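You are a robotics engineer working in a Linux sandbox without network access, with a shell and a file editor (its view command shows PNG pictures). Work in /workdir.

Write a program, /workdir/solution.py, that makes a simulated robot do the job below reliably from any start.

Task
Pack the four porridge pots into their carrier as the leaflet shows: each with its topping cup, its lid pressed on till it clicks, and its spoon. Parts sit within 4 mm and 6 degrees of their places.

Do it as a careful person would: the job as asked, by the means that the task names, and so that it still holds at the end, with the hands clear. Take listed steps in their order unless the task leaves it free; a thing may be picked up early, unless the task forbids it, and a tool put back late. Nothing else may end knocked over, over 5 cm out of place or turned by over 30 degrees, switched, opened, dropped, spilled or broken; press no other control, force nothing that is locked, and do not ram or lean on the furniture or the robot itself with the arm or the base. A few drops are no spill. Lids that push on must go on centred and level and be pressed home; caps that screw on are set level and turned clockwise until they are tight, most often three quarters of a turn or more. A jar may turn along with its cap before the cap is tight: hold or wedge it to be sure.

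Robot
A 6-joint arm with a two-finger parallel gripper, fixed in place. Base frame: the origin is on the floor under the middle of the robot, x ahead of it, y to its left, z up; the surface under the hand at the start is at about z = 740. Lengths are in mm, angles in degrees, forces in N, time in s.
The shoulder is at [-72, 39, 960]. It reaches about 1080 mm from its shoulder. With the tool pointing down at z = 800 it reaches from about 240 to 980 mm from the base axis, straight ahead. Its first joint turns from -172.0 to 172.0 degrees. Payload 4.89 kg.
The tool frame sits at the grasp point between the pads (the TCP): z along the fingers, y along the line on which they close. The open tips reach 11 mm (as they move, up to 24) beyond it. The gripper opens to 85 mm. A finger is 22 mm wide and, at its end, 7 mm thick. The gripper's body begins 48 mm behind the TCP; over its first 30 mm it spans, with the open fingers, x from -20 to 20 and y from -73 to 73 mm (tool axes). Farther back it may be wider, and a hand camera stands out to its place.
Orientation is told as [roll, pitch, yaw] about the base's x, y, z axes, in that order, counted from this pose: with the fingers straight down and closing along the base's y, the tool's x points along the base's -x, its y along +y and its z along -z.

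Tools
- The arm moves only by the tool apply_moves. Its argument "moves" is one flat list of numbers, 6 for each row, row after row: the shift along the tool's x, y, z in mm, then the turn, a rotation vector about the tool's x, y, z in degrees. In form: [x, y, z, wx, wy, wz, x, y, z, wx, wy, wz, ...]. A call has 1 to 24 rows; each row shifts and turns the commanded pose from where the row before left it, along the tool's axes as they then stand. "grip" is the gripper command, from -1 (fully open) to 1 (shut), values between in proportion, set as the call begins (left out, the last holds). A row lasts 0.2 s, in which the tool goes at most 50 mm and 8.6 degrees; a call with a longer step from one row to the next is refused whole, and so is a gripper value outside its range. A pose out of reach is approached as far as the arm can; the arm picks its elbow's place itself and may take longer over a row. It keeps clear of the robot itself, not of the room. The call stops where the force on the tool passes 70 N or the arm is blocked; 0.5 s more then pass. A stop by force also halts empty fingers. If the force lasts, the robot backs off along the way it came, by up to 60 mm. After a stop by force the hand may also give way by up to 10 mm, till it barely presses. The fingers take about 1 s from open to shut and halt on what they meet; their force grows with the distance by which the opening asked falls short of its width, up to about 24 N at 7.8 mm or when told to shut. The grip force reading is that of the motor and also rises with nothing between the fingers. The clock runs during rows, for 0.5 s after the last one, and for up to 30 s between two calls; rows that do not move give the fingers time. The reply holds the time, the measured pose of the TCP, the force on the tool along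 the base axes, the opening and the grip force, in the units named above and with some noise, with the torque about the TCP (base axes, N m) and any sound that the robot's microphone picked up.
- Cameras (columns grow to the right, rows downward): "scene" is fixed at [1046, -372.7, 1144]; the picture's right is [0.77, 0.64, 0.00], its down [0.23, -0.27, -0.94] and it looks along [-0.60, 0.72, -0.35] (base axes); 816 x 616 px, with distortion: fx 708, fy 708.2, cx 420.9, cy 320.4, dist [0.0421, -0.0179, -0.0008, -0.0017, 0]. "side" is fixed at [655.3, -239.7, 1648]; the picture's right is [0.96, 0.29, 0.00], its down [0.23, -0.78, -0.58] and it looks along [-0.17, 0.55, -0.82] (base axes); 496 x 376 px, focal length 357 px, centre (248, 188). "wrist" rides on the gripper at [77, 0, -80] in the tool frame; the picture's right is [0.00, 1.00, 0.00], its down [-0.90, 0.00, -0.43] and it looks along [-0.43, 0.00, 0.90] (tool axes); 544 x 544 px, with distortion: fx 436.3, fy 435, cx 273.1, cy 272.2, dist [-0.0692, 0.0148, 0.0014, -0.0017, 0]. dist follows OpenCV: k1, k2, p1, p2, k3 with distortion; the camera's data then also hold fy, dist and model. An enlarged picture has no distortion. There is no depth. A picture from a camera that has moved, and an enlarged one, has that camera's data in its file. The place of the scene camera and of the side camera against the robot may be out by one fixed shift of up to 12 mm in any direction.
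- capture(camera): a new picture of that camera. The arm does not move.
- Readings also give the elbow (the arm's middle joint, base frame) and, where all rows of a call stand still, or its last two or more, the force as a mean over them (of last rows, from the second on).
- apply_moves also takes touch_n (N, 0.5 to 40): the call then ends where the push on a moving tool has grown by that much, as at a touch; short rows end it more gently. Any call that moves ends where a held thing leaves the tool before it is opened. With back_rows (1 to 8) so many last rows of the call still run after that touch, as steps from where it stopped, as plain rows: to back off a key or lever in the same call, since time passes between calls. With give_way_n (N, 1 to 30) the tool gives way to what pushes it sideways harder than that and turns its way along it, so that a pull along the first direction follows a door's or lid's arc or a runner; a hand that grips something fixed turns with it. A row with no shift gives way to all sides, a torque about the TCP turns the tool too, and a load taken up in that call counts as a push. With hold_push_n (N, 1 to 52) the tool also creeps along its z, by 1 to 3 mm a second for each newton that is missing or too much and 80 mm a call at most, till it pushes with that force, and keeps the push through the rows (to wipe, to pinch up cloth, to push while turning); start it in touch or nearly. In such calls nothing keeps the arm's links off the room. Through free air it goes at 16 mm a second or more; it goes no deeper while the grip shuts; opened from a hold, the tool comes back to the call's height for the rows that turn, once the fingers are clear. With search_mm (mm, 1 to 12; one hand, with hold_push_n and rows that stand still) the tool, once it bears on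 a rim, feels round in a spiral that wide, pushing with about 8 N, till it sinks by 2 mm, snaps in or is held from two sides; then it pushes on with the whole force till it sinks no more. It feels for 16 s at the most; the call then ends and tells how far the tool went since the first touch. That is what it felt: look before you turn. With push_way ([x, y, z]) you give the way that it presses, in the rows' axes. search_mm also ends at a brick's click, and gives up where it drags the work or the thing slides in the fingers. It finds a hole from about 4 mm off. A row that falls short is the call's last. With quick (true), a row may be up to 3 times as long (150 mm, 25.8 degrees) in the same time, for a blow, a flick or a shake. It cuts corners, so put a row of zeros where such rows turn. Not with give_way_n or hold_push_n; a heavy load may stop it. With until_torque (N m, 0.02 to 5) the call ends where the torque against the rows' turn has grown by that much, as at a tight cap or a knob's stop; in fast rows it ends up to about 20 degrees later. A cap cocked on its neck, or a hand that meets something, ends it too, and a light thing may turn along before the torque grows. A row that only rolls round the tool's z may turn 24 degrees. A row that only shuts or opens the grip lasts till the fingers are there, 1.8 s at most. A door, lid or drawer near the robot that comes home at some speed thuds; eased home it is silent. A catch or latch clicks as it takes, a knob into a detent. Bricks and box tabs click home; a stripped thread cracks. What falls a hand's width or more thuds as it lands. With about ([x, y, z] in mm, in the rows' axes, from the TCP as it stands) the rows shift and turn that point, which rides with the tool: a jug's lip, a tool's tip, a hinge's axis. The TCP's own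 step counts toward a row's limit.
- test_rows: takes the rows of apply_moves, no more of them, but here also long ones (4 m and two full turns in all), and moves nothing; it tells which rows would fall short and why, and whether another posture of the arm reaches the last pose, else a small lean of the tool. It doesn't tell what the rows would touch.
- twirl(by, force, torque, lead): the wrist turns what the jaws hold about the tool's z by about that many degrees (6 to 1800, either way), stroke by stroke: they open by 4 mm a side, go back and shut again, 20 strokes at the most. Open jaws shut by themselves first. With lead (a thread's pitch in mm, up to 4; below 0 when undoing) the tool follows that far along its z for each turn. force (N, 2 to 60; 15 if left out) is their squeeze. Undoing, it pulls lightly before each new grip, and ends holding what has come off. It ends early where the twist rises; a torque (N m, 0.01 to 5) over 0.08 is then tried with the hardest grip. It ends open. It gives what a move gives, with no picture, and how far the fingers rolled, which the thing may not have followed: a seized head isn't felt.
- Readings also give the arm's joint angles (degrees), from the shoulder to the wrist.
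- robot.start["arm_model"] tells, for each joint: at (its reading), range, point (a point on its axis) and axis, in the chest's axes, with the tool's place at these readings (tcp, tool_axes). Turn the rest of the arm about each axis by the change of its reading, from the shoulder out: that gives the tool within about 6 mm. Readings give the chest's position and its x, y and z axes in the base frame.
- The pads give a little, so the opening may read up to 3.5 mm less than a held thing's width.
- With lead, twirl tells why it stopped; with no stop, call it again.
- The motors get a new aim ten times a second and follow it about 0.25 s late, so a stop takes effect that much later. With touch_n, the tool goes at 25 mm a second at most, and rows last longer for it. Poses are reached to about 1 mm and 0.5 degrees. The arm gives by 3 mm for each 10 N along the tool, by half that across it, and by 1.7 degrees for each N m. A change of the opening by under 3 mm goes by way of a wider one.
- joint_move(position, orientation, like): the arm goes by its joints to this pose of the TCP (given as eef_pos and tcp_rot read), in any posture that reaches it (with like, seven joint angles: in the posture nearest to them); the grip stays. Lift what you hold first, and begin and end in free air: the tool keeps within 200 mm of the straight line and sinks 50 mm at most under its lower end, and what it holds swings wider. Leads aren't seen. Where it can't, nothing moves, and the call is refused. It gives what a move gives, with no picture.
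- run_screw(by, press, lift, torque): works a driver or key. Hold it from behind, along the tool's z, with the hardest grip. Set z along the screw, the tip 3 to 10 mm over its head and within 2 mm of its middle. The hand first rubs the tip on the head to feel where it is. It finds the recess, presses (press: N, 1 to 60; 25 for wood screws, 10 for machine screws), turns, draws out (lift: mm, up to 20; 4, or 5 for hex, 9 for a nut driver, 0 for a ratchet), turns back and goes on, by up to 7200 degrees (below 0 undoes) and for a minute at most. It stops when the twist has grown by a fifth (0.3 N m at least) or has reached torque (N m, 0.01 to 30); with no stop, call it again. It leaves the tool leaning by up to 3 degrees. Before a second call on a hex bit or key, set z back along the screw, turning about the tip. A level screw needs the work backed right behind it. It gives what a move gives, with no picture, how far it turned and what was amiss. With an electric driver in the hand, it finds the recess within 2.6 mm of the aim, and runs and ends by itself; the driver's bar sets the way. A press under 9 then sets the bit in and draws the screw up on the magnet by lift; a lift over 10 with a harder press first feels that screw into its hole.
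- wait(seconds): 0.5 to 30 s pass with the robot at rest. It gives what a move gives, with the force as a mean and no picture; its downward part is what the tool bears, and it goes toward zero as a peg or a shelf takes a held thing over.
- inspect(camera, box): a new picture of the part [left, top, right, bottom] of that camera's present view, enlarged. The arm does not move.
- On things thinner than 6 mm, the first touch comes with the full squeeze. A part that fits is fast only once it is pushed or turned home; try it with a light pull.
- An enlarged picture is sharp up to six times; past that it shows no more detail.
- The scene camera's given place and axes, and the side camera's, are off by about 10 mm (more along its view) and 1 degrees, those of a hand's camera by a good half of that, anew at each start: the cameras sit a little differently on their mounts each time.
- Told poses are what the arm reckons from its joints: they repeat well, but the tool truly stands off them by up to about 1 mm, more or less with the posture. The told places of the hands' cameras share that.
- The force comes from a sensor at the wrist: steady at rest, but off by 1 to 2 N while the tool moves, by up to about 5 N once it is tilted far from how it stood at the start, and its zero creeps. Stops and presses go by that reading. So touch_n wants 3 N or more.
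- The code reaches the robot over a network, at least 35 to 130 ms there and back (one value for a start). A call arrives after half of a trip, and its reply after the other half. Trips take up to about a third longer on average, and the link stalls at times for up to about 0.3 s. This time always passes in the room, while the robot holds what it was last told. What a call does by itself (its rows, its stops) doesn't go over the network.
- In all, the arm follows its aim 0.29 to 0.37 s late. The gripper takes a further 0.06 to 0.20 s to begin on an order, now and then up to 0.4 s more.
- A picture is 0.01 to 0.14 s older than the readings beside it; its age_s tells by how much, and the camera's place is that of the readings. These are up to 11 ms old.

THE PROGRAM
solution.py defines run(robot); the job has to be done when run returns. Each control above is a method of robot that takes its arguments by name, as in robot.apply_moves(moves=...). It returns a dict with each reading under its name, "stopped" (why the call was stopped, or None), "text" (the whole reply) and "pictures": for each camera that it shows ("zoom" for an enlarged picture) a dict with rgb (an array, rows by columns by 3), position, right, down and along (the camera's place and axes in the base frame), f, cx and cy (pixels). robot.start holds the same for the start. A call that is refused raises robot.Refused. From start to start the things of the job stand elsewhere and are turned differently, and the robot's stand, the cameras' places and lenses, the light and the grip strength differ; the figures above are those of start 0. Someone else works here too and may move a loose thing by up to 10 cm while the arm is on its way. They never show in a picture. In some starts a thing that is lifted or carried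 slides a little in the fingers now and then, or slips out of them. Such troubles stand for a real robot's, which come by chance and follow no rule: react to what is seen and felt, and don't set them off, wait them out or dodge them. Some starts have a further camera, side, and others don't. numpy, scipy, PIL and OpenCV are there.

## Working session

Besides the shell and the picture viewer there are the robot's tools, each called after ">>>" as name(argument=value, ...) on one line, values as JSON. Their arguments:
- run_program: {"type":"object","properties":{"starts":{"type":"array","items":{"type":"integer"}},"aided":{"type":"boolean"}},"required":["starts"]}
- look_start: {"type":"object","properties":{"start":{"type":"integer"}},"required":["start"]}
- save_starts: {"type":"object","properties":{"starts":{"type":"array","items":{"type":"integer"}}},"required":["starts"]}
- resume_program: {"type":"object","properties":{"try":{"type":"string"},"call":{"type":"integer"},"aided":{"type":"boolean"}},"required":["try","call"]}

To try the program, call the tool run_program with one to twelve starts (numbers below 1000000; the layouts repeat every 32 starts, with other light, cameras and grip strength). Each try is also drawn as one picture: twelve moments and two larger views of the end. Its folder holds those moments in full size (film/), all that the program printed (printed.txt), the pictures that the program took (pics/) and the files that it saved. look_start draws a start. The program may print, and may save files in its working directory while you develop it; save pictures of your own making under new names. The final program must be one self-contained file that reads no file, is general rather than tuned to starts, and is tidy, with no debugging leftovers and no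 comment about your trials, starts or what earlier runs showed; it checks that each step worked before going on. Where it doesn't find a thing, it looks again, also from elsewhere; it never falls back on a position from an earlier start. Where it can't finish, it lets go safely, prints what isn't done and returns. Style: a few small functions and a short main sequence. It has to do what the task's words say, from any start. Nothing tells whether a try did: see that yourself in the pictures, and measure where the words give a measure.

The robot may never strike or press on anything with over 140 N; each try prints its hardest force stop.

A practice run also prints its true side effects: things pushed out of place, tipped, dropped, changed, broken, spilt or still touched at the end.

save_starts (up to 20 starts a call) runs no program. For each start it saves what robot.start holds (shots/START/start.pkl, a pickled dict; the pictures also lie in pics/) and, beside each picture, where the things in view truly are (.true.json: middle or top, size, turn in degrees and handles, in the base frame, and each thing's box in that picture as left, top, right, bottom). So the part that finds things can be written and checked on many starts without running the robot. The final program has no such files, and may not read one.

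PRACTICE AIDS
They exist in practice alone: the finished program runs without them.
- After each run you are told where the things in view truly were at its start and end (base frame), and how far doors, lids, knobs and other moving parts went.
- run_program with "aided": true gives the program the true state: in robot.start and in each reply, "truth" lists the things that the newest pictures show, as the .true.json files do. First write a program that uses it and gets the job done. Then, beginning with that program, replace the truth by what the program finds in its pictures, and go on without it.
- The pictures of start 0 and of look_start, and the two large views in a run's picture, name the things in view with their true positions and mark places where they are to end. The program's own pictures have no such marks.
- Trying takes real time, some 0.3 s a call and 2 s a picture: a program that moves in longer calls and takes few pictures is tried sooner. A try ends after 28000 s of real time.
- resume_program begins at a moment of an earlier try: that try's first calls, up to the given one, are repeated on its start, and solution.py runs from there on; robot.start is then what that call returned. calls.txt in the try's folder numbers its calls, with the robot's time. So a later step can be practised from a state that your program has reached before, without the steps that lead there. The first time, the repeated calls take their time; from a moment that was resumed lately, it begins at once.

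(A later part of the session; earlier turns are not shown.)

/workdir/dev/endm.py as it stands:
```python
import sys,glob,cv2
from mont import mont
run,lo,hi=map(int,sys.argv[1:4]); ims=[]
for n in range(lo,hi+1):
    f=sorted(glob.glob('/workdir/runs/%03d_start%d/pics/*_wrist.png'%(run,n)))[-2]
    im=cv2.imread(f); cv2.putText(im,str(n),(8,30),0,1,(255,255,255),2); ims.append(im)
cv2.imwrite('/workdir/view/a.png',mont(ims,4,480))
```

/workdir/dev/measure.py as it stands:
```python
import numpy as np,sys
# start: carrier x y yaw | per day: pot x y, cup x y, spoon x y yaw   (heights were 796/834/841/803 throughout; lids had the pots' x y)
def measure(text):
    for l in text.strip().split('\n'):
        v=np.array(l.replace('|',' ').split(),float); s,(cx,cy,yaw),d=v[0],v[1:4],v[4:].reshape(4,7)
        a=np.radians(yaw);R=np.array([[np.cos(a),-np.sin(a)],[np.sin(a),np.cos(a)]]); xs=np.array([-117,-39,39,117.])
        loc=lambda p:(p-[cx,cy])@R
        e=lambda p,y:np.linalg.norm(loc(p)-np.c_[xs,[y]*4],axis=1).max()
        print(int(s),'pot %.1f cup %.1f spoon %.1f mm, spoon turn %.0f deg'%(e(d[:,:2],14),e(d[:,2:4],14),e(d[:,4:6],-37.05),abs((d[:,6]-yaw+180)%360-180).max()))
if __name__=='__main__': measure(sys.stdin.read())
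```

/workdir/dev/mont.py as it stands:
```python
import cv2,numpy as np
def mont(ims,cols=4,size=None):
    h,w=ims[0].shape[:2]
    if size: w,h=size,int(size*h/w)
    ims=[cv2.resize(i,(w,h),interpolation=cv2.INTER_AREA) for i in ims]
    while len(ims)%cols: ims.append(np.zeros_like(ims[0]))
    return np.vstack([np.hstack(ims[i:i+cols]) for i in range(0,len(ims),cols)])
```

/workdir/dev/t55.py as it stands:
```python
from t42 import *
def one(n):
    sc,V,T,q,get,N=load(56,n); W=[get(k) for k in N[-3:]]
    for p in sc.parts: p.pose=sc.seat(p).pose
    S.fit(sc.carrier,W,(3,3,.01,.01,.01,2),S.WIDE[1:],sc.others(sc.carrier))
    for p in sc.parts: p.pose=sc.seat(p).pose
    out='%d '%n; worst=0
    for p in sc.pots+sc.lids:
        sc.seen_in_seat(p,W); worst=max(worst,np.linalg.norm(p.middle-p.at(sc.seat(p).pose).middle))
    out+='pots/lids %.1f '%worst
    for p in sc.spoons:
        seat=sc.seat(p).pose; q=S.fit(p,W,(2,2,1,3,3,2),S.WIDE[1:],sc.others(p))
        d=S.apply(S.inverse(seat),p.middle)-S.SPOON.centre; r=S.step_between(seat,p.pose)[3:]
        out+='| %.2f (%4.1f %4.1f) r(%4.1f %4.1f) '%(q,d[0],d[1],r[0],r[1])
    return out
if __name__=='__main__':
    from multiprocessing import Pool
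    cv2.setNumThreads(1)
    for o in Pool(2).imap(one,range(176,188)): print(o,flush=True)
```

```bash
cd /workdir && cat src/a_vision.py
```

```text
"""Pack four porridge pots, each with topping cup, lid and spoon, into their carrier.

The leaflet's order is pots, cups, lids, spoons. Everything is located by fitting the parts' outlines to
pictures from the wrist camera: before each grip, over each seat, and again once a part has been let go.
Poses are 4 x 4 matrices in the base frame; lengths are in mm, angles in degrees.
"""
from contextlib import suppress
from dataclasses import dataclass, replace
from functools import cache
from itertools import cycle, product

import cv2
import numpy as np
from scipy.ndimage import gaussian_filter1d
from scipy.spatial.transform import Rotation

TABLE, TRAY_TOP = 740.0, 750.0
X, Y, Z = np.eye(3)


# ---------------------------------------------------------------- geometry

def unit(v):
    return v / np.maximum(np.linalg.norm(v, axis=-1, keepdims=True), 1e-9)


def shift(offset):
    pose = np.eye(4)
    pose[:3, 3] = offset
    return pose


def turn(rotvec):
    pose = np.eye(4)
    pose[:3, :3] = Rotation.from_rotvec(rotvec, degrees=True).as_matrix()
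    return pose


def apply(pose, points):
    return points @ pose[:3, :3].T + pose[:3, 3]


def inverse(pose):
    return np.linalg.inv(pose)


def step_between(start, goal):
    """The shift and the turn that lead from one pose to another, along the first one's axes."""
    step = inverse(start) @ goal
    return np.r_[step[:3, 3], Rotation.from_matrix(step[:3, :3]).as_rotvec(degrees=True)]


def heading(v):
    return np.degrees(np.arctan2(v[1], v[0]))


def angle(a, b):
    return np.degrees(np.arccos(np.clip(unit(a) @ unit(b), -1, 1)))


def line(a, b, count):
    """Points on a segment, each followed by its tangent."""
    a, b = np.array(a, float), np.array(b, float)
    points = a + (np.arange(count)[:, None] + 0.5) / count * (b - a)
    return np.hstack([points, np.tile(b - a, (count, 1))])


def ellipse(centre, u, v, count):
    t = np.linspace(0, 2 * np.pi, count, endpoint=False)[:, None]
    return np.hstack([centre + np.cos(t) * u + np.sin(t) * v, np.cos(t) * v - np.sin(t) * u])


def rectangle(centre, u, v, counts):
    corners = [centre - u - v, centre + u - v, centre + u + v, centre - u + v]
    return np.vstack([line(corners[k - 1], corners[k], counts[(k + 1) % 2]) for k in range(4)])


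def box_corners(low, high):
    return np.stack(np.meshgrid(*zip(low, high)), -1).reshape(-1, 3).astype(float)


# ---------------------------------------------------------------- shapes
# A shape tells its edges as seen from an eye, and what fills a point of its own frame:
# 0 air, 1 material of the part's colour, 2 other material.

class Round:
    """A solid of revolution about z: an outer profile of (z, radius), a bore of (radius, from z, to z),
    the rings that show as edges, a band of the wall in another colour, and the material of its filling."""

    def __init__(self, name, profile, bore, rings, band=(0, 0), filling=1):
        self.name, self.bore, self.band, self.filling = name, bore, band, filling
        self.zs, self.rs = np.array(profile, float).T
        self.height = self.zs[-1]
        self.centre = Z * self.height / 2
        self.rings = np.vstack([ellipse(Z * z, X * r, Y * r, 44) for z, r in rings])
        levels = np.r_[self.zs, np.arange(8, self.height, 8)]
        self.hull = np.vstack([ellipse(Z * z, X * r, Y * r, 16)[:, :3]
                               for z, r in zip(levels, np.interp(levels, self.zs, self.rs))])

    def solid(self, p):
        return np.hypot(p[..., 0], p[..., 1]) < np.interp(p[..., 2], self.zs, self.rs, 0, 0)

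    def material(self, p):
        radius, low, high = self.bore
        z, r = p[..., 2], np.hypot(p[..., 0], p[..., 1])
        wall = np.where((z > self.band[0]) & (z < self.band[1]), 2, 1)
        inside = np.where(z > high, 1, np.where(z > low, 0, np.where(z > low - 2, self.filling, wall)))
        return self.solid(p) * np.where(r < radius, inside, wall)

    def edges(self, eye):
        found = [self.rings]
        for z0, z1, r0, r1 in zip(self.zs, self.zs[1:], self.rs, self.rs[1:]):
            grazing = (r0 + (r1 - r0) * (eye[2] - z0) / (z1 - z0)) / np.hypot(*eye[:2])
            if z1 - z0 > 5 and abs(grazing) < 1:
                for a in np.arctan2(eye[1], eye[0]) + np.arccos(grazing) * np.array([-1, 1]):
                    out = np.array([np.cos(a), np.sin(a), 0])
                    found.append(line(out * r0 + Z * z0, out * r1 + Z * z1, int((z1 - z0) / 3.5)))
        return np.vstack(found)


class Outlined:
    """A shape whose edges are the same from every side."""

    def edges(self, eye):
        return self.outline

    def material(self, p):
        return self.solid(p) * 2


class Spoon(Outlined):
    """Stands on the chamfered end of its handle, wide along x, with the bowl's hollow facing -y."""
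    name, height, centre = "spoon", 109.0, Z * 54.5
    outline = np.vstack(
        [line((x, y, 3), (x, y, 74), 20) for x in (-5, 5) for y in (-2, 2)]
        + [line((x, -2, 3), (x, 2, 3), 12) for x in (-5, 5)] + [rectangle(Z * 0.0, X * 3.3, Y * 2, (8, 2))]
        + [ellipse(np.array([0, y, 91]), X * 12.5 * k, Z * 18 * k, n)
           for y, k, n in ((-2.2, 1, 36), (-1.2, 1, 36), (3.3, 0.5, 24), (4.1, 0.15, 8))])
    hull = outline[::2, :3]

    def solid(self, p):
        x, y, z = np.moveaxis(p, -1, 0)
        bowl = np.hypot(x / 12.5, (z - 91) / 18)
        handle = (abs(x) < np.minimum(3.3 + 0.57 * z, 5)) & (abs(y) < 2) & (z > 0) & (z < 76)
        return handle | ((bowl < 1) & (y > -2.2) & (y < np.interp(bowl, (0.15, 0.5, 1), (4.1, 3.3, -1.2))))

    material = solid


class Block(Outlined):
    """A box that stands on its origin, with the outlines of the openings in its top."""

    def __init__(self, name, half_x, half_y, height, *openings):
        self.name, self.centre, self.half = name, Z * height / 2, np.array([half_x, half_y, height / 2])
        self.hull = box_corners(self.centre - self.half, self.centre + self.half)
        counts = (int(half_x / 6) + 4, int(half_y / 6) + 4)
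        self.outline = np.vstack([rectangle(Z * height, X * half_x, Y * half_y, counts), *openings])

    def solid(self, p):
        return (abs(p - self.centre) < self.half - Z * 0.2).all(-1)


class Leaflet(Outlined):
    """An A3 card that faces -y and leans back; its marks are the four lids in the drawing from above."""
    name, up = "leaflet", np.array([0, 0.479, 0.878])
    centre = up * 153
    marks = up * 76 + np.outer([76, 109.4, 142.9, 176.3], X)
    hull = np.vstack([line(X * -210, (-210, 146, 268), 30)[:, :3], line(X * 210, (210, 146, 268), 30)[:, :3],
                      box_corners((-210, 0, 0), (210, 150, 5))])

    def __init__(self):
        self.outline = np.vstack([ellipse(mark, X * 12.6, self.up * 12.6, 16) for mark in self.marks]
                                 + [rectangle(self.centre, X * 210, self.up * 148.5, (30, 20))])

    def solid(self, p):
        x, y, z = np.moveaxis(p, -1, 0)
        return (abs(x) < 210) & (z > 4) & (z < 265) & (abs(y - z * self.up[1] / self.up[2] - 5.5) < 5)


POT = Round("pot", [(0, 24), (3, 26.15), (74.9, 26.15), (75, 28.9), (78, 28.9), (78.1, 26), (85, 26)], (23.9, 45, 99),
            [(0, 24), (3, 26.15), (35, 26.25), (60.2, 26.25), (75, 28.9), (78, 28.9), (85, 26), (85, 23.9)], (35, 60.2), 2)
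CUP_PROFILE = [(0, 19), (17.9, 22.8), (18, 26), (28, 26)]
CUP_RINGS = [(0, 19), (18, 26), (28, 26), (28, 24.35)]
CUP = Round("cup", CUP_PROFILE, (24.35, 22, 99), CUP_RINGS)
PLAIN_CUP = Round("cup", CUP_PROFILE, (24.35, 28, 99), CUP_RINGS, (-1, 99))
DARK_CUP = Round("cup", CUP_PROFILE, (24.35, 28, 99), CUP_RINGS)
LID = Round("lid", [(0, 29.45), (19.3, 29.45)], (27.5, -1, 17), [(0, 29.45), (0, 27.5), (19.3, 29.45)])
SPOON, LEAFLET = Spoon(), Leaflet()
HOLES = np.array([[x, 14.0, 33.0] for x in (-117, -39, 39, 117)])
SLOTS, LABELS = HOLES - Y * 52, box_corners((-150, -52, 2), (150, -54, 32))
CARRIER = Block("carrier", 160, 52, 33, *(ellipse(hole, X * 26.9, Y * 26.9, 36) for hole in HOLES),
                *(rectangle(slot, X * 5.9, Y * 2.75, (6, 4)) for slot in SLOTS))
HOLDER = Block("holder", 13.75, 8.75, 20, rectangle(Z * 20, X * 6.25, Y * 3.1, (16, 8)))
TRAY = Block("tray", 117.7, 150, 10)


@dataclass(eq=False)
class Thing:
    shape: object
    colour: str = None
    pose: np.ndarray = None

    @property
    def middle(self):
        return apply(self.pose, self.shape.centre)

    @property
    def hull(self):
        return apply(self.pose, self.shape.hull)

    @property
    def tilt(self):
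        return angle(self.pose[:3, 2], Z)

    @property
    def standing_spoon(self):
        return self.shape is SPOON and self.tilt < 12 and abs(self.pose[2, 3] - TRAY_TOP) < 2

    def at(self, pose):
        return Thing(self.shape, self.colour, pose)

    def __str__(self):
        return f"{self.colour} {self.shape.name}"


def tip_length(opening):
    """How far the fingertips reach beyond the TCP."""
    return np.interp(opening, (0, 10, 30, 52, 60, 70, 85), (24.3, 24.5, 23.6, 20.6, 19.1, 16.4, 11))


def finger_boxes(opening):
    """Tip, finger and knuckle of either finger, as opposite corners in the tool frame."""
    tip, half = tip_length(opening), opening / 2
    return [((-x, side * half, tip - back), (x, side * (half + y), tip - front))
            for side in (-1, 1) for x, y, front, back in ((11, 8, 0, 7), (11, 14, 7, 38), (19, 31, 38, 62))]


# ---------------------------------------------------------------- pictures

# Ranges of hue (degrees) and saturation once the picture is white-balanced.
COLOURS = {"red": (-7, 12, 0.40, 2), "yellow": (36.5, 64, 0.47, 2), "green": (72, 175, 0.24, 2),
           "blue": (200, 245, 0.30, 2), "raspberry": (-45, -6, 0.22, 2), "hazelnut": (10, 28, 0.54, 2),
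           "banana": (37.5, 64, 0.14, 0.5), "wood": (18, 40, 0.24, 0.7)}


def white_balance(images):
    """The colour of the trays and walls, which are the commonest pale things."""
    pixels = np.vstack([rgb[::5, ::5].reshape(-1, 3) for rgb in images]).astype(np.float32)
    top = pixels.max(1)
    pixels = pixels[(pixels.min(1) > 0.7 * top) & (top > 90) & (top < 250)]
    tints = pixels / pixels.mean(1, keepdims=True)
    tint = np.median(tints, 0)
    for _ in range(3):
        tint = np.median(tints[np.argsort(abs(tints - tint).max(1))[:len(tints) // 2]], 0)
    return tint


def sample(image, uv):
    flat = np.clip(uv, -9, 9999).reshape(len(uv), -1, 2).astype(np.float32)
    values = cv2.remap(image, flat, None, cv2.INTER_LINEAR, borderMode=cv2.BORDER_CONSTANT)
    return values.reshape(uv.shape[:-1] + image.shape[2:])


class Lens:
    """What all pictures of one camera share: its colour cast and the error of its told place."""

    def __init__(self, tint):
        self.tint, self.error = tint, np.eye(4)


class View:
    def __init__(self, picture, lens, hand=None, opening=None):
        self.rgb, self.lens, self.hand, self.opening = picture["rgb"], lens, hand, opening
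        self.told = shift(picture["position"])
        self.told[:3, :3] = Rotation.from_matrix(np.c_[picture["right"], picture["down"], picture["along"]]).as_matrix()
        self.focal = np.array([picture["f"], picture.get("fy", picture["f"])])
        self.principal = np.array([picture["cx"], picture["cy"]])
        self.dist = np.array(picture.get("dist", np.zeros(5)), float)
        self.tones = cv2.GaussianBlur(np.log(self.rgb.astype(np.float32) + 30), (0, 0), 0.6)
        self.masks = {}
        self.cover_fingers()

    def cover_fingers(self):
        self.free = np.zeros(self.rgb.shape[:2], np.float32)
        self.free[3:-3, 3:-3] = 1
        for low, high in finger_boxes(self.opening) if self.hand is not None else ():
            self.blank(self.free, apply(self.hand, box_corners(low, high)))

    @property
    def pose(self):
        return self.told @ self.lens.error

    @property
    def eye(self):
        return self.pose[:3, 3]

    def project(self, points):
        local = apply(inverse(self.pose), points)
        x, y = np.moveaxis(np.clip(local[..., :2] / np.maximum(local[..., 2:], 1), -2, 2), -1, 0)
        k1, k2, p1, p2, k3 = self.dist
        r2 = x * x + y * y
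        radial = 1 + r2 * (k1 + r2 * (k2 + r2 * k3))
        bent = [x * radial + 2 * p1 * x * y + p2 * (r2 + 2 * x * x), y * radial + 2 * p2 * x * y + p1 * (r2 + 2 * y * y)]
        return np.stack(bent, -1) * self.focal + self.principal

    def on_plane(self, uv, z):
        """Where the rays of these pixels meet the level z."""
        flat = ((np.reshape(uv, (-1, 1, 2)) - self.principal) / self.focal).astype(float)
        rays = np.c_[cv2.undistortPoints(flat, np.eye(3), self.dist)[:, 0], np.ones(len(flat))] @ self.pose[:3, :3].T
        return self.eye + rays * (z - self.eye[2]) / np.minimum(rays[:, 2:], -1e-3)

    def pixel_size(self, points):
        return (points - self.eye) @ self.pose[:3, 2] / self.focal[0]

    def grain(self, points):
        """The step in which edges are sought: a pixel, but never finer than the shapes are known."""
        return np.hypot(self.pixel_size(points), 0.35)

    def sees(self, points):
        return sample(self.free, self.project(points)) > 0.9

    def blank(self, image, points):
        cv2.fillConvexPoly(image, cv2.convexHull(self.project(points).round().astype(np.int32)), 0)

    def mask(self, colour):
        """For each pixel, from 0 to 1, how well it has this colour."""
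        if colour not in self.masks:
            balanced = cv2.GaussianBlur(self.rgb / self.lens.tint, (0, 0), 0.9).astype(np.float32)
            hue, saturation, value = cv2.split(cv2.cvtColor(balanced, cv2.COLOR_RGB2HSV))
            hue, light = (hue + 60) % 360 - 60, value / np.median(value)
            if colour == "edge":
                margin = cv2.morphologyEx(np.log(value + 30), cv2.MORPH_GRADIENT, np.ones((4, 4))) / 0.12 - 0.7
            elif colour == "slot":
                margin = (0.55 - value / (1 + cv2.morphologyEx(value, cv2.MORPH_CLOSE, np.ones((25, 25))))) / 0.1
            elif colour == "chocolate":
                margin = np.minimum(np.log(0.38 / (light + 0.01)) / 0.7, (0.62 - saturation) / 0.16)
            else:
                h0, h1, s0, s1 = COLOURS[colour]
                margin = np.minimum.reduce([(hue - h0) / 3, (h1 - hue) / 3, (saturation - s0) / 0.08,
                                            (s1 - saturation) / 0.08, (light - 0.15) / 0.1])
            self.masks[colour] = (np.clip(margin + 0.5, 0, 1) * 255).astype(np.uint8)
        return self.masks[colour]

    def blobs(self, colour, z, smallest, largest, free=None):
        """Middles, on the level z, of the patches of a colour with an area in this range (mm2)."""
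        mask = (self.mask(colour) > 127) & ((self.free if free is None else free) > 0)
        _, _, stats, middles = cv2.connectedComponentsWithStats(mask.astype(np.uint8))
        places = self.on_plane(middles[1:], z) if len(middles) > 1 else np.zeros((0, 3))
        areas = stats[1:, cv2.CC_STAT_AREA] * self.pixel_size(places) ** 2
        return places[(areas > smallest) & (areas < largest) & (stats[1:, cv2.CC_STAT_AREA] > 5)]


# ---------------------------------------------------------------- outline fitting

RAY_STEPS = np.r_[np.arange(-90, -4, 1.6), np.arange(-4, 4, 0.4), np.arange(4, 70, 1.6)].astype(np.float32)


def hidden(points, eye, others):
    """Which of the points lie behind one of the other things."""
    rays, covered = unit(eye - points), np.zeros(len(points), bool)
    for other in others:
        radius = np.linalg.norm(other.shape.hull - other.shape.centre, axis=1).max()
        nearest = ((other.middle - points) * rays).sum(1)
        near = (np.linalg.norm(points + rays * nearest[:, None] - other.middle, axis=1) < radius) & (nearest > -radius)
        if near.any():
            steps = np.maximum(nearest[near, None] + np.linspace(-radius, radius, 40), 2)
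            path = points[near, None] + steps[..., None] * rays[near, None]
            covered[near] |= other.shape.solid(apply(inverse(other.pose), path)).any(1)
    return covered


def contour(thing, view, others=()):
    """The thing's visible edge points in its own frame, their normals across the line of sight, and their
    polarity: whether the thing's colour ends there, going along the normal."""
    eye = apply(inverse(thing.pose), view.eye)
    edges = thing.shape.edges(eye)
    edges = edges[view.sees(apply(thing.pose, edges[:, :3]))]
    if len(edges):
        edges = edges[~hidden(apply(thing.pose, edges[:, :3]), view.eye, others)]
    points, rays = edges[:, :3], unit(edges[:, :3] - eye)
    normals = unit(np.cross(edges[:, 3:], rays))
    depth, painted = [], []
    for side in (-0.45, 0.45):
        path = (points + side * normals)[:, None].astype(np.float32) + rays[:, None].astype(np.float32) * RAY_STEPS[:, None]
        material = thing.shape.material(path)
        first = (material > 0).argmax(1)
        hit = material[np.arange(len(points)), first]
        depth.append(np.where(hit > 0, RAY_STEPS[first], np.inf))
        painted.append(hit == 1)
    seen = np.maximum(*depth) > -0.9
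    normals[painted[1]] *= -1
    return points[seen], normals[seen], (painted[0] != painted[1])[seen]


def match_edges(view, colour, points, normals, polarity, reach):
    """For each point the way (in grains) along its normal to the best edge within reach, and that edge's quality.
    The thing's colour counts as going on under a sheen, up to the first edge."""
    steps = np.arange(-reach - 9, reach + 3.1, 0.5)
    uv = view.project(points[:, None] + (normals * view.grain(points)[:, None])[:, None] * steps[:, None])
    slope = np.linalg.norm(gaussian_filter1d(sample(view.tones, uv), 1.2, axis=1, order=1), axis=2)
    quality = slope / (slope + 0.015)
    if polarity.any():
        member, crossed = sample(view.mask(colour), uv) / 255.0, np.cumsum(np.clip(slope - 0.012, 0, 0.1), 1) / 0.15
        carried = np.maximum.accumulate(member * np.exp(crossed), 1) / np.exp(crossed)
        drop = np.roll(carried, 4, 1) - np.roll(carried, -5, 1)
        quality = quality * np.where(polarity[:, None], np.clip(0.15 + 1.3 * drop, 0, 1), 1)
    peak = (slope >= np.roll(slope, 1, 1)) & (slope >= np.roll(slope, -1, 1)) & (abs(steps) <= reach)
    quality = quality * peak * (sample(view.free, uv) > 0.9)
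    best = (quality * np.exp(-0.5 * (steps / reach) ** 2)).argmax(1).clip(1, len(steps) - 2)
    rows = np.arange(len(points))
    before, top, after = (slope[rows, best + k] for k in (-1, 0, 1))
    between = np.clip((before - after) / np.minimum(before - 2 * top + after, -1e-9) / 2, -0.5, 0.5)
    return steps[best] + between * 0.5, quality[rows, best]


def fit_outline(thing, views, spread, reaches, others, calibrate):
    """Move the thing's pose till its edges lie on those in the views; tells the share that then does.
    spread is the pose's uncertainty: shifts along and turns about its own axes. With calibrate
    the error of the camera's told place is fitted too. The last unknown is how far the colour bleeds."""
    stiffness = np.r_[spread, [10, 10, 15, 1, 1, 1] if calibrate else [], 0.6] ** -2.0
    centre, moved, support = thing.shape.centre, np.zeros(len(stiffness)), 0.0
    for stage, reach in enumerate(reaches):
        if stage % 2 == 0:
            contours = [(view, *contour(thing, view, others)) for view in views]
        matches = []
        for view, points, normals, polarity in contours:
            use = polarity | (reach < 5) | (not polarity.any())
            if use.sum() >= 8:
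                placed, turned = apply(thing.pose, points[use]), normals[use] @ thing.pose[:3, :3].T
                row = [normals[use], np.radians(np.cross(points[use] - centre, normals[use]))]
                if calibrate:
                    row += [-v @ view.pose[:3, :3] for v in (turned, np.radians(np.cross(placed - view.eye, turned)))]
                row = np.c_[np.hstack(row) / view.grain(placed)[:, None], polarity[use]]
                matches.append((row, np.where(polarity[use], 1, 0.3),
                                *match_edges(view, thing.colour, placed, turned, polarity[use], reach)))
        if not matches:
            return 0.0
        rows, telling, ways, quality = map(np.concatenate, zip(*matches))
        step = np.zeros(len(stiffness))
        for scale in (0.6, 0.3, 0.2, 0.2):
            weighted = rows.T * (2 * quality / reach) ** 2 / (1 + ((ways - rows @ step) / (scale * reach)) ** 2)
            step = np.linalg.solve(weighted @ rows + np.diag(stiffness), weighted @ ways - stiffness * moved)
        moved[:-1] += step[:-1]
        thing.pose = thing.pose @ shift(centre + step[:3]) @ turn(step[3:6]) @ shift(-centre)
        if calibrate:
            views[0].lens.error = views[0].lens.error @ shift(step[6:9]) @ turn(step[9:12])
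        good = np.minimum(quality * 1.5, 1) * np.exp(-0.5 * ((ways - rows @ step) / 0.9) ** 2)
        support = good @ telling / (telling.sum() + 10)
    return support


def fit(thing, views, spread, reaches, others=(), calibrate=False):
    """Fit the look of the thing that suits the views best: in dim light the chocolate cup is dark all over."""
    looks = [thing.at(thing.pose), *([Thing(DARK_CUP, thing.colour, thing.pose)] if thing.colour == "chocolate" else [])]
    supports = [fit_outline(look, views, spread, reaches, others, calibrate) for look in looks]
    thing.pose = looks[np.argmax(supports)].pose
    return max(supports)
```

```bash
cd /workdir && cat src/b_find.py
```

```text
# ---------------------------------------------------------------- finding things

DAYS = [("red", "hazelnut"), ("yellow", "chocolate"), ("green", "raspberry"), ("blue", "banana")]
LEVEL = (15, 15, 0.01, 0.01, 0.01, 15)
LOOSE = (6, 6, 6, 15, 15, 20)


def rows_of_four(marks, found):
    """Level poses that bring at least three of four marks onto the places found for each."""
    spacing, poses = np.linalg.norm(marks[1] - marks[0]), []
    for k in range(3):
        for a, b in product(found[k], found[k + 1]):
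            if abs(np.linalg.norm(b - a) / spacing - 1) < 0.15:
                pose = shift((a + b) / 2) @ turn(Z * heading(b - a)) @ shift(-marks[k:k + 2].mean(0))
                hits = sum((np.linalg.norm(places - mark, axis=1) < spacing / 5).any()
                           for places, mark in zip(found, apply(pose, marks)))
                if hits >= 3 and not any(np.allclose(apply(pose, marks), apply(p, marks), atol=6) for p in poses):
                    poses.append(pose)
    return poses


def find_marked(shape, marks, colours, views, spread=LEVEL, riders=(), others=(), least=0.62):
    """The pose of the carrier or the leaflet, from its row of four marks, or None.
    riders are things that stand in it, with their poses in its frame."""
    best = None
    for view in views:
        found = [view.blobs(colour, TABLE + marks[0, 2], 20, 150 if colour == "slot" else 1500) for colour in colours]
        for pose in rows_of_four(marks, found):
            thing, hiding = Thing(shape, None, pose), [*others, *(rider.at(pose @ rider.pose) for rider in riders)]
            fit(thing, [view], spread, (12, 8, 6, 4), hiding)
            support = fit(thing, views, spread, (6, 4, 3, 2), hiding)
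            if support > least:
                best, least = thing.pose, support
    return best


def sight_carrier(view):
    """The carrier's pose in one view of a camera whose place is still in doubt."""
    return find_marked(CARRIER, SLOTS, ["slot"] * 4, [view], (15, 15, 20, 1, 1, 6), least=0.68)


def calibrate(carrier, views):
    """Find the camera's true place on the hand and the carrier's pose; tells how well they then agree."""
    sightings = [(view, pose) for view in views if (pose := sight_carrier(view)) is not None]
    if len(sightings) < 2:
        return 0.0
    rows = np.vstack([np.c_[view.pose[:3, :3], -X, -Y] for view, _ in sightings])
    found = np.linalg.lstsq(rows, np.concatenate([Z * TABLE - pose[:3, 3] for _, pose in sightings]), rcond=0.05)[0]
    views[0].lens.error = views[0].lens.error @ shift(found[:3])
    carrier.pose = shift([*found[3:], TABLE]) @ turn(Z * heading(sightings[-1][1][:3, 0]))
    for reaches in ((12, 8, 6, 4), (4, 3, 2, 2)):
        for view in views:
            view.cover_fingers()
        support = fit(carrier, views, LEVEL, reaches, calibrate=True)
    return support


def find_trays(spoons, views, others):
    """The holders in which the spoons stand, and the trays that have them on their left or right."""
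    found = []
    for spoon in spoons:
        if spoon.pose is not None and spoon.standing_spoon:
            foot = shift(spoon.pose[:3, 3]) @ turn(Z * heading(spoon.pose[:3, 0]))
            trays = [Thing(TRAY, None, foot @ shift([side, 128, -10])) for side in (-50, 50)]
            supports = [fit(tray, views, LEVEL, (14, 10, 6, 4, 3), others) for tray in trays]
            found += [Thing(HOLDER, None, foot)] + [trays[np.argmax(supports)]] * int(max(supports) > 0.5)
    return found


def tipped(tilts, count, spins=(0,)):
    """Attitudes with these tilts, each in so many directions."""
    return [turn(Z * yaw) @ turn(Y * tilt) @ turn(Z * spin)
            for tilt, spin, yaw in product(tilts, spins, np.arange(count) * 360 / count)]


def flat_spoon(count):
    """A lying spoon's attitudes, hollow down and hollow up."""
    return tipped([90], count, (90,)) + tipped([88.7], count, (-90,))


def rested(thing, place):
    """The thing's pose, turned as it is, with its middle over the place and its lowest point on it."""
    return shift(place - np.r_[thing.middle[:2], thing.hull[:, 2].min()]) @ thing.pose


def freedom(part):
    """A spoon that stands in a holder or lies flat keeps its height; anything else may rest at a slant."""
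    if part.standing_spoon:
        return 6, 6, 0.01, 2.5, 2.5, 15
    return (6, 0.01, 6, 0.01, 15, 0.01) if part.shape is SPOON and abs(part.pose[2, 1]) > np.cos(np.radians(1.5)) else LOOSE


def colour_patches(part, views, others, heights):
    """Places, at one of the heights, where the views agree best on the part's colour, other than on known things."""
    spots, places = [], []
    for view in views:
        free = view.free.copy()
        for other in others:
            if other.colour == part.colour or other.shape is LEAFLET:
                view.blank(free, other.hull)
            elif other.shape is CARRIER and apply(inverse(other.pose), view.eye)[1] < LABELS[0, 1]:
                view.blank(free, apply(other.pose, LABELS))
        for spot in view.blobs(part.colour, heights[0], 90, 7000, free):
            if np.hypot(*spot[:2]) < 1250:
                spots.append(spot + np.outer((heights - spot[2]) / (view.eye - spot)[2], view.eye - spot))
    spots = np.reshape(spots, (-1, len(heights), 3)).swapaxes(0, 1)
    while spots.size and len(places) < (24 if len(heights) == 1 else 4):
        apart = np.linalg.norm(spots[:, :, None] - spots[:, None], axis=-1)
        height, spot = np.unravel_index((1 / (1 + (apart / 15) ** 2)).sum(-1).argmax(), apart.shape[:2])
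        cluster = apart[height, spot] < 35
        if cluster.sum() > 1 or len(heights) == 1:
            places.append(spots[height, cluster].mean(0))
        spots = spots[:, ~cluster]
    return places


@cache
def grid(reach, step, heights):
    ticks = np.arange(-reach, reach + 1, step)
    return np.array(list(product(ticks, ticks, heights)), float)


def resting(part, attitudes, views, others):
    """Guesses, each with the shifts to be tried from it: on the table or a tray, at a patch of the part's colour."""
    places = colour_patches(part, views, others, np.array([TRAY_TOP + min(part.shape.centre[2], 35)]))
    for place, attitude in product(places, attitudes):
        guess = part.at(rested(part.at(attitude), np.r_[place[:2], TRAY_TOP]))
        yield guess, grid(45, 3, (0,) if guess.standing_spoon else (0, TABLE - TRAY_TOP))


def perched(part, attitudes, views, others):
    """Guesses at any height, at a patch of the part's colour."""
    for place, attitude in product(colour_patches(part, views, others, np.arange(TABLE, TABLE + 150, 4)), attitudes):
        yield part.at(shift(place) @ attitude @ shift(-part.shape.centre)), grid(21, 3, range(-30, 31, 6))


def colourless(part, attitudes, views, others):
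    """Guesses all over the table and the trays, for a part that doesn't show its colour."""
    places = grid(1080, 90, (TRAY_TOP,))
    for place, attitude in product(places[sum(view.sees(places) for view in views) > 1], attitudes):
        yield part.at(rested(part.at(attitude), place)), grid(45, 3, (0, TABLE - TRAY_TOP))


def searches(shape):
    """Kinds of guesses, each with the attitudes to try, the likeliest first."""
    if shape is SPOON:
        askew = tipped([0, 180], 12) + tipped(range(15, 180, 15), 20, (0, 45, 90, 135))
        return [(resting, tipped([0], 12)), (resting, flat_spoon(36)), (perched, askew)]
    upright, overturned, slanted = tipped([0], 1), tipped([180], 1), tipped([14, 27], 8)
    return [(resting, upright), (resting, slanted + overturned + tipped([90 if shape is POT else 70], 24)),
            *([(colourless, overturned)] if shape is PLAIN_CUP else []),
            (perched, upright + slanted + overturned + tipped([45, 68, 90, 112, 135, 158], 16))]


def holder_of(part):
    """The holder that hides a standing spoon's foot, as a list."""
    return [Thing(HOLDER, None, part.pose)] if part.standing_spoon else []


def best_shift(thing, shifts, views, others):
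    """Shift the thing to where its outline best parts its colour from the rest or, where it
    doesn't show its colour, best lies on edges; tells how well."""
    others = [other for other in others if other.shape is not TRAY and np.linalg.norm(other.middle - thing.middle) < 250]
    total, count = np.zeros(len(shifts)), 25
    for view in views:
        points, normals, polarity = contour(thing, view, others + holder_of(thing))
        if polarity.any():
            keep, mask, probes = np.flatnonzero(polarity)[::2], view.mask(thing.colour), ((-1.7, 1), (3.5, -1))
        else:
            keep, mask, probes = np.arange(0, len(points), 2), view.mask("edge"), ((0, 1), (4.5, -0.5), (-4.5, -0.5))
        moves = (view.project(thing.middle + shifts) - view.project(thing.middle)).clip(-500, 500).round().astype(np.int32)
        mask = np.pad(mask, 600)
        moves, same = np.unique(moves @ (1, mask.shape[1]), return_inverse=True)
        for offset, weight in probes:
            pixels = view.project(apply(thing.pose, points[keep] + offset * normals[keep])).round().astype(np.int32) + 600
            total += mask.take(pixels @ (1, mask.shape[1]) + moves[:, None], mode="clip").sum(1)[same] / 255 * weight
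        count += len(keep)
    thing.pose = shift(shifts[total.argmax()]) @ thing.pose
    return total.max() / count


def shortlist(scored, count):
    """The best of the scored guesses, spread over the places at which they are."""
    for _ in range(min(count, len(scored))):
        best = max(scored, key=lambda pair: pair[0])[1]
        scored = [(score - 0.07 * (np.linalg.norm(guess.middle - best.middle) < 120), guess)
                  for score, guess in scored if guess is not best]
        yield best


def best_views(place, views):
    """The four views that show most of the room around the place from nearest."""
    around = place + np.array(list(product((-35, 0, 35), repeat=3)))
    shown = [(view.sees(around).mean(), view) for view in views]
    shown.sort(key=lambda pair: -pair[0] ** 2 / np.linalg.norm(pair[1].eye - place))
    return [view for share, view in shown[:4] if share > 0.25]


def plausible(thing, others):
    """Whether the thing rests on something, and is neither in the place of its like nor sunk into a pot."""
    tops = [other.hull[:, 2].max() for other in others if np.linalg.norm((other.middle - thing.middle)[:2]) < 170]
    doubled = any(other.shape.name == thing.shape.name and np.linalg.norm(other.middle - thing.middle) < 17 for other in others)
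    sunk = any(other.shape is POT and POT.solid(apply(inverse(other.pose), thing.middle) + Z * 8) for other in others)
    return TABLE - 7 < thing.hull[:, 2].min() < max([TRAY_TOP, *tops]) + 10 and not doubled and not sunk


def wrong_way_up(lid, views, others):
    """A lid's outline is the same either way up, but only its open side has a rim that is lighter than what lies within."""
    evidence = 0
    for view in views:
        side = unit(apply(inverse(lid.pose), view.eye) - LID.centre)[2]
        rings = apply(lid.pose, np.array([ellipse(Z * LID.height * (side > 0), X * r, Y * r, 48)[:, :3] for r in (28.2, 25.5)]))
        seen = view.sees(rings[0]) & ~hidden(rings[0], view.eye, others)
        if abs(side) > 0.2 and seen.sum() > 15:
            rim, within = sample(view.tones, view.project(rings[:, seen])).max(-1)
            evidence += (np.median(rim - within) - 0.05) * side
    return evidence > 0


def settle(part, view):
    """Slide the part along the line of sight, where its place is least sure, till it rests on the table or a tray."""
    low, sight = part.hull[:, 2].min(), unit(part.middle - view.eye)
    gap = min((TABLE - low, TRAY_TOP - low), key=abs)
    if abs(gap) < 4.5 and sight[2] < -0.5:
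        part.pose = shift(sight * gap / sight[2]) @ part.pose


def find_part(part, views, others):
    """The part's pose wherever the views show it, or None, and whether that is beyond doubt.
    The less likely a pose, the better it has to fit."""
    found = [(0, None, False)]
    for rank, (kind, attitudes) in enumerate(searches(part.shape)):
        guesses = [(best_shift(guess, shifts, best_views(guess.middle, views)[:3], others), guess)
                   for guess, shifts in kind(part, attitudes, views, others)]
        for guess in shortlist(guesses, 4 + 2 * rank):
            chosen = best_views(guess.middle, views)
            fit(guess, chosen, freedom(guess), (8, 6, 6, 5), others)
            support = fit(guess, chosen, freedom(guess), (5, 4, 3, 2), others + holder_of(guess))
            if support - 0.06 * rank > 0.42 and plausible(guess, others):
                found.append((support - 0.06 * rank, guess.pose, support > (0.55 if guess.standing_spoon else 0.68)))
        if any(sure for _, _, sure in found):
            break
    return max(found, key=lambda entry: entry[0])[1:]
```

>>> save_starts(starts=[188,189,190,191,192,193,194,195,196,197,198,199])

```text
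shots/188: start.pkl, pics/000_scene.true.json, pics/000_wrist.true.json, pics/000_side.true.json
shots/189: start.pkl, pics/000_scene.true.json, pics/000_wrist.true.json, pics/000_side.true.json
shots/190: start.pkl, pics/000_scene.true.json, pics/000_wrist.true.json, pics/000_side.true.json
shots/191: start.pkl, pics/000_scene.true.json, pics/000_wrist.true.json, pics/000_side.true.json
shots/192: start.pkl, pics/000_scene.true.json, pics/000_wrist.true.json, pics/000_side.true.json
shots/193: start.pkl, pics/000_scene.true.json, pics/000_wrist.true.json, pics/000_side.true.json
shots/194: start.pkl, pics/000_scene.true.json, pics/000_wrist.true.json, pics/000_side.true.json
shots/195: start.pkl, pics/000_scene.true.json, pics/000_wrist.true.json, pics/000_side.true.json
shots/196: start.pkl, pics/000_scene.true.json, pics/000_wrist.true.json, pics/000_side.true.json
shots/197: start.pkl, pics/000_scene.true.json, pics/000_wrist.true.json, pics/000_side.true.json
shots/198: start.pkl, pics/000_scene.true.json, pics/000_wrist.true.json, pics/000_side.true.json
shots/199: start.pkl, pics/000_scene.true.json, pics/000_wrist.true.json, pics/000_side.true.json
```

```bash
cd /workdir && python dev/measure.py <<'E'
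188 463 503 -45 | 390 596 390 597 354 559 -45 | 446 541 446 541 409 503 -45 | 500 486 500 486 465 448 -46 | 556 430 556 430 519 393 -46
189 534 432 -45 | 461 525 462 525 425 487 -45 | 516 469 516 470 479 433 -44 | 572 415 572 415 534 377 -45 | 627 360 628 360 590 322 -45
190 604 446 41 | 506 381 506 382 541 341 41 | 565 432 565 431 599 392 42 | 624 484 624 484 658 444 41 | 683 534 683 534 717 493 41
191 375 489 -36 | 289 569 289 569 258 528 -35 | 352 524 352 525 322 482 -34 | 415 476 415 476 385 436 -35 | 479 432 479 432 448 391 -35
192 468 471 -141 | 568 532 568 533 537 573 -141 | 509 484 509 484 475 524 -142 | 447 434 448 434 415 476 -142 | 387 386 387 387 354 427 -142
193 583 562 49 | 497 483 497 482 535 448 50 | 547 540 547 540 586 508 50 | 597 601 597 600 638 567 49 | 649 661 649 661 686 627 50
194 550 538 22 | 435 507 435 507 454 460 23 | 509 536 508 536 528 488 24 | 582 566 582 566 600 518 23 | 654 594 654 595 673 546 22
195 463 644 -45 | 391 736 391 736 353 700 -45 | 447 682 447 682 409 645 -45 | 501 626 501 626 463 590 -45 | 555 572 555 572 519 535 -45
196 498 467 -45 | 426 561 426 561 388 524 -45 | 480 506 480 506 444 468 -45 | 537 450 537 450 500 414 -45 | 591 396 591 396 555 358 -45
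197 498 538 -45 | 426 630 427 630 390 594 -44 | 479 576 479 575 444 539 -45 | 536 521 536 521 500 484 -45 | 590 466 591 466 556 429 -45
198 463 574 -45 | 390 667 390 668 354 629 -45 | 446 612 446 612 409 574 -45 | 501 556 501 556 464 520 -45 | 556 502 556 502 519 464 -45
199 520 474 -125 | 600 563 600 563 559 592 -126 | 555 499 555 499 512 528 -125 | 509 435 510 435 468 464 -125 | 464 372 464 373 423 400 -125
E
cd dev && sed -i 's/load(56,n)/load(58,n)/; s/range(176,188)/range(188,200)/' t55.py && timeout 550 python t55.py; python endm.py 58 188 199
```

```text
188 pot 0.9 cup 1.4 spoon 1.4 mm, spoon turn 1 deg
189 pot 0.9 cup 1.6 spoon 1.8 mm, spoon turn 1 deg
190 pot 1.9 cup 2.3 spoon 1.8 mm, spoon turn 1 deg
191 pot 1.4 cup 1.8 spoon 0.8 mm, spoon turn 2 deg
192 pot 2.0 cup 2.2 spoon 1.5 mm, spoon turn 1 deg
193 pot 1.8 cup 1.8 spoon 2.0 mm, spoon turn 1 deg
194 pot 1.3 cup 1.3 spoon 1.6 mm, spoon turn 2 deg
195 pot 1.8 cup 1.8 spoon 1.4 mm, spoon turn 0 deg
196 pot 1.9 cup 1.9 spoon 1.2 mm, spoon turn 0 deg
197 pot 1.4 cup 1.9 spoon 1.5 mm, spoon turn 1 deg
198 pot 0.9 cup 1.4 spoon 1.5 mm, spoon turn 0 deg
199 pot 1.9 cup 2.9 spoon 2.4 mm, spoon turn 1 deg
188 pots/lids 1.2 | 0.75 ( 0.5  0.3) r( 0.1  0.1) | 0.69 ( 0.5 -0.3) r( 0.2  0.5) | 0.73 ( 0.6  0.3) r( 1.0 -0.3) | 0.60 ( 0.3 -0.6) r( 0.7 -1.4) 
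189 pots/lids 1.1 | 0.73 ( 0.4 -0.8) r( 0.3  1.1) | 0.73 (-0.2 -0.6) r( 0.3 -0.5) | 0.69 ( 0.0 -1.9) r( 2.1 -0.2) | 0.71 ( 0.1 -0.8) r( 0.3 -0.1) 
190 pots/lids 1.4 | 0.65 ( 1.1 -1.0) r(-0.7 -0.4) | 0.72 (-0.2 -1.1) r(-0.6 -0.4) | 0.76 ( 0.5 -0.5) r(-0.2  0.3) | 0.77 (-1.1 -2.2) r( 1.7 -0.2) 
191 pots/lids 1.7 | 0.71 ( 0.5  0.0) r( 0.0 -0.5) | 0.69 ( 0.5 -0.2) r( 0.2 -0.2) | 0.74 ( 0.1 -0.0) r( 0.2 -0.3) | 0.64 (-0.3  0.6) r( 0.6 -0.4) 
192 pots/lids 1.6 | 0.77 (-0.8  0.1) r( 0.3  0.2) | 0.69 ( 0.2  0.5) r( 0.3 -0.2) | 0.66 (-0.2  0.0) r( 0.6 -0.1) | 0.64 ( 0.6  0.7) r( 1.6 -1.1) 
193 pots/lids 1.1 | 0.65 (-1.0 -0.9) r(-0.3  0.0) | 0.74 (-0.3 -0.6) r(-0.3 -0.1) | 0.77 ( 0.5 -0.9) r(-0.2 -0.5) | 0.72 (-0.3  0.8) r(-0.4  0.2) 
194 pots/lids 1.0 | 0.77 (-0.9  0.8) r(-0.1  0.4) | 0.70 ( 1.0 -0.4) r(-0.6 -0.4) | 0.71 ( 0.6  0.1) r(-0.3 -0.0) | 0.71 ( 0.3 -0.6) r(-0.3  0.1) 
195 pots/lids 1.3 | 0.76 (-0.5 -0.7) r(-0.1  0.4) | 0.76 ( 0.3  0.1) r(-0.1 -0.2) | 0.74 (-0.6 -0.8) r( 0.1  0.1) | 0.65 (-0.1 -0.4) r( 0.2 -0.0) 
196 pots/lids 1.5 | 0.74 (-0.6 -0.6) r( 0.3  0.3) | 0.73 (-0.2 -0.6) r( 0.3 -0.3) | 0.72 (-0.1 -0.0) r(-0.2 -0.3) | 0.62 ( 0.6 -0.3) r( 0.6 -0.7) 
197 pots/lids 1.4 | 0.75 ( 1.2  0.5) r(-0.2  0.4) | 0.74 (-0.2 -0.4) r( 0.2 -0.3) | 0.76 ( 0.4  0.1) r( 0.2  0.0) | 0.69 ( 0.5  0.9) r(-0.0 -0.1) 
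198 pots/lids 1.4 | 0.70 ( 0.9 -0.5) r( 0.2  0.2) | 0.74 ( 0.6 -0.7) r(-0.1  0.1) | 0.75 (-0.9  0.0) r( 0.4 -0.3) | 0.61 ( 0.2 -0.7) r( 0.5 -0.4) 
199 pots/lids 1.2 | 0.72 (-1.0  0.0) r( 0.3 -0.2) | 0.71 ( 0.2 -0.6) r(-0.3  0.2) | 0.72 (-0.6  0.5) r( 0.3 -0.6) | 0.69 ( 0.2  0.7) r( 0.9 -0.4) 
```

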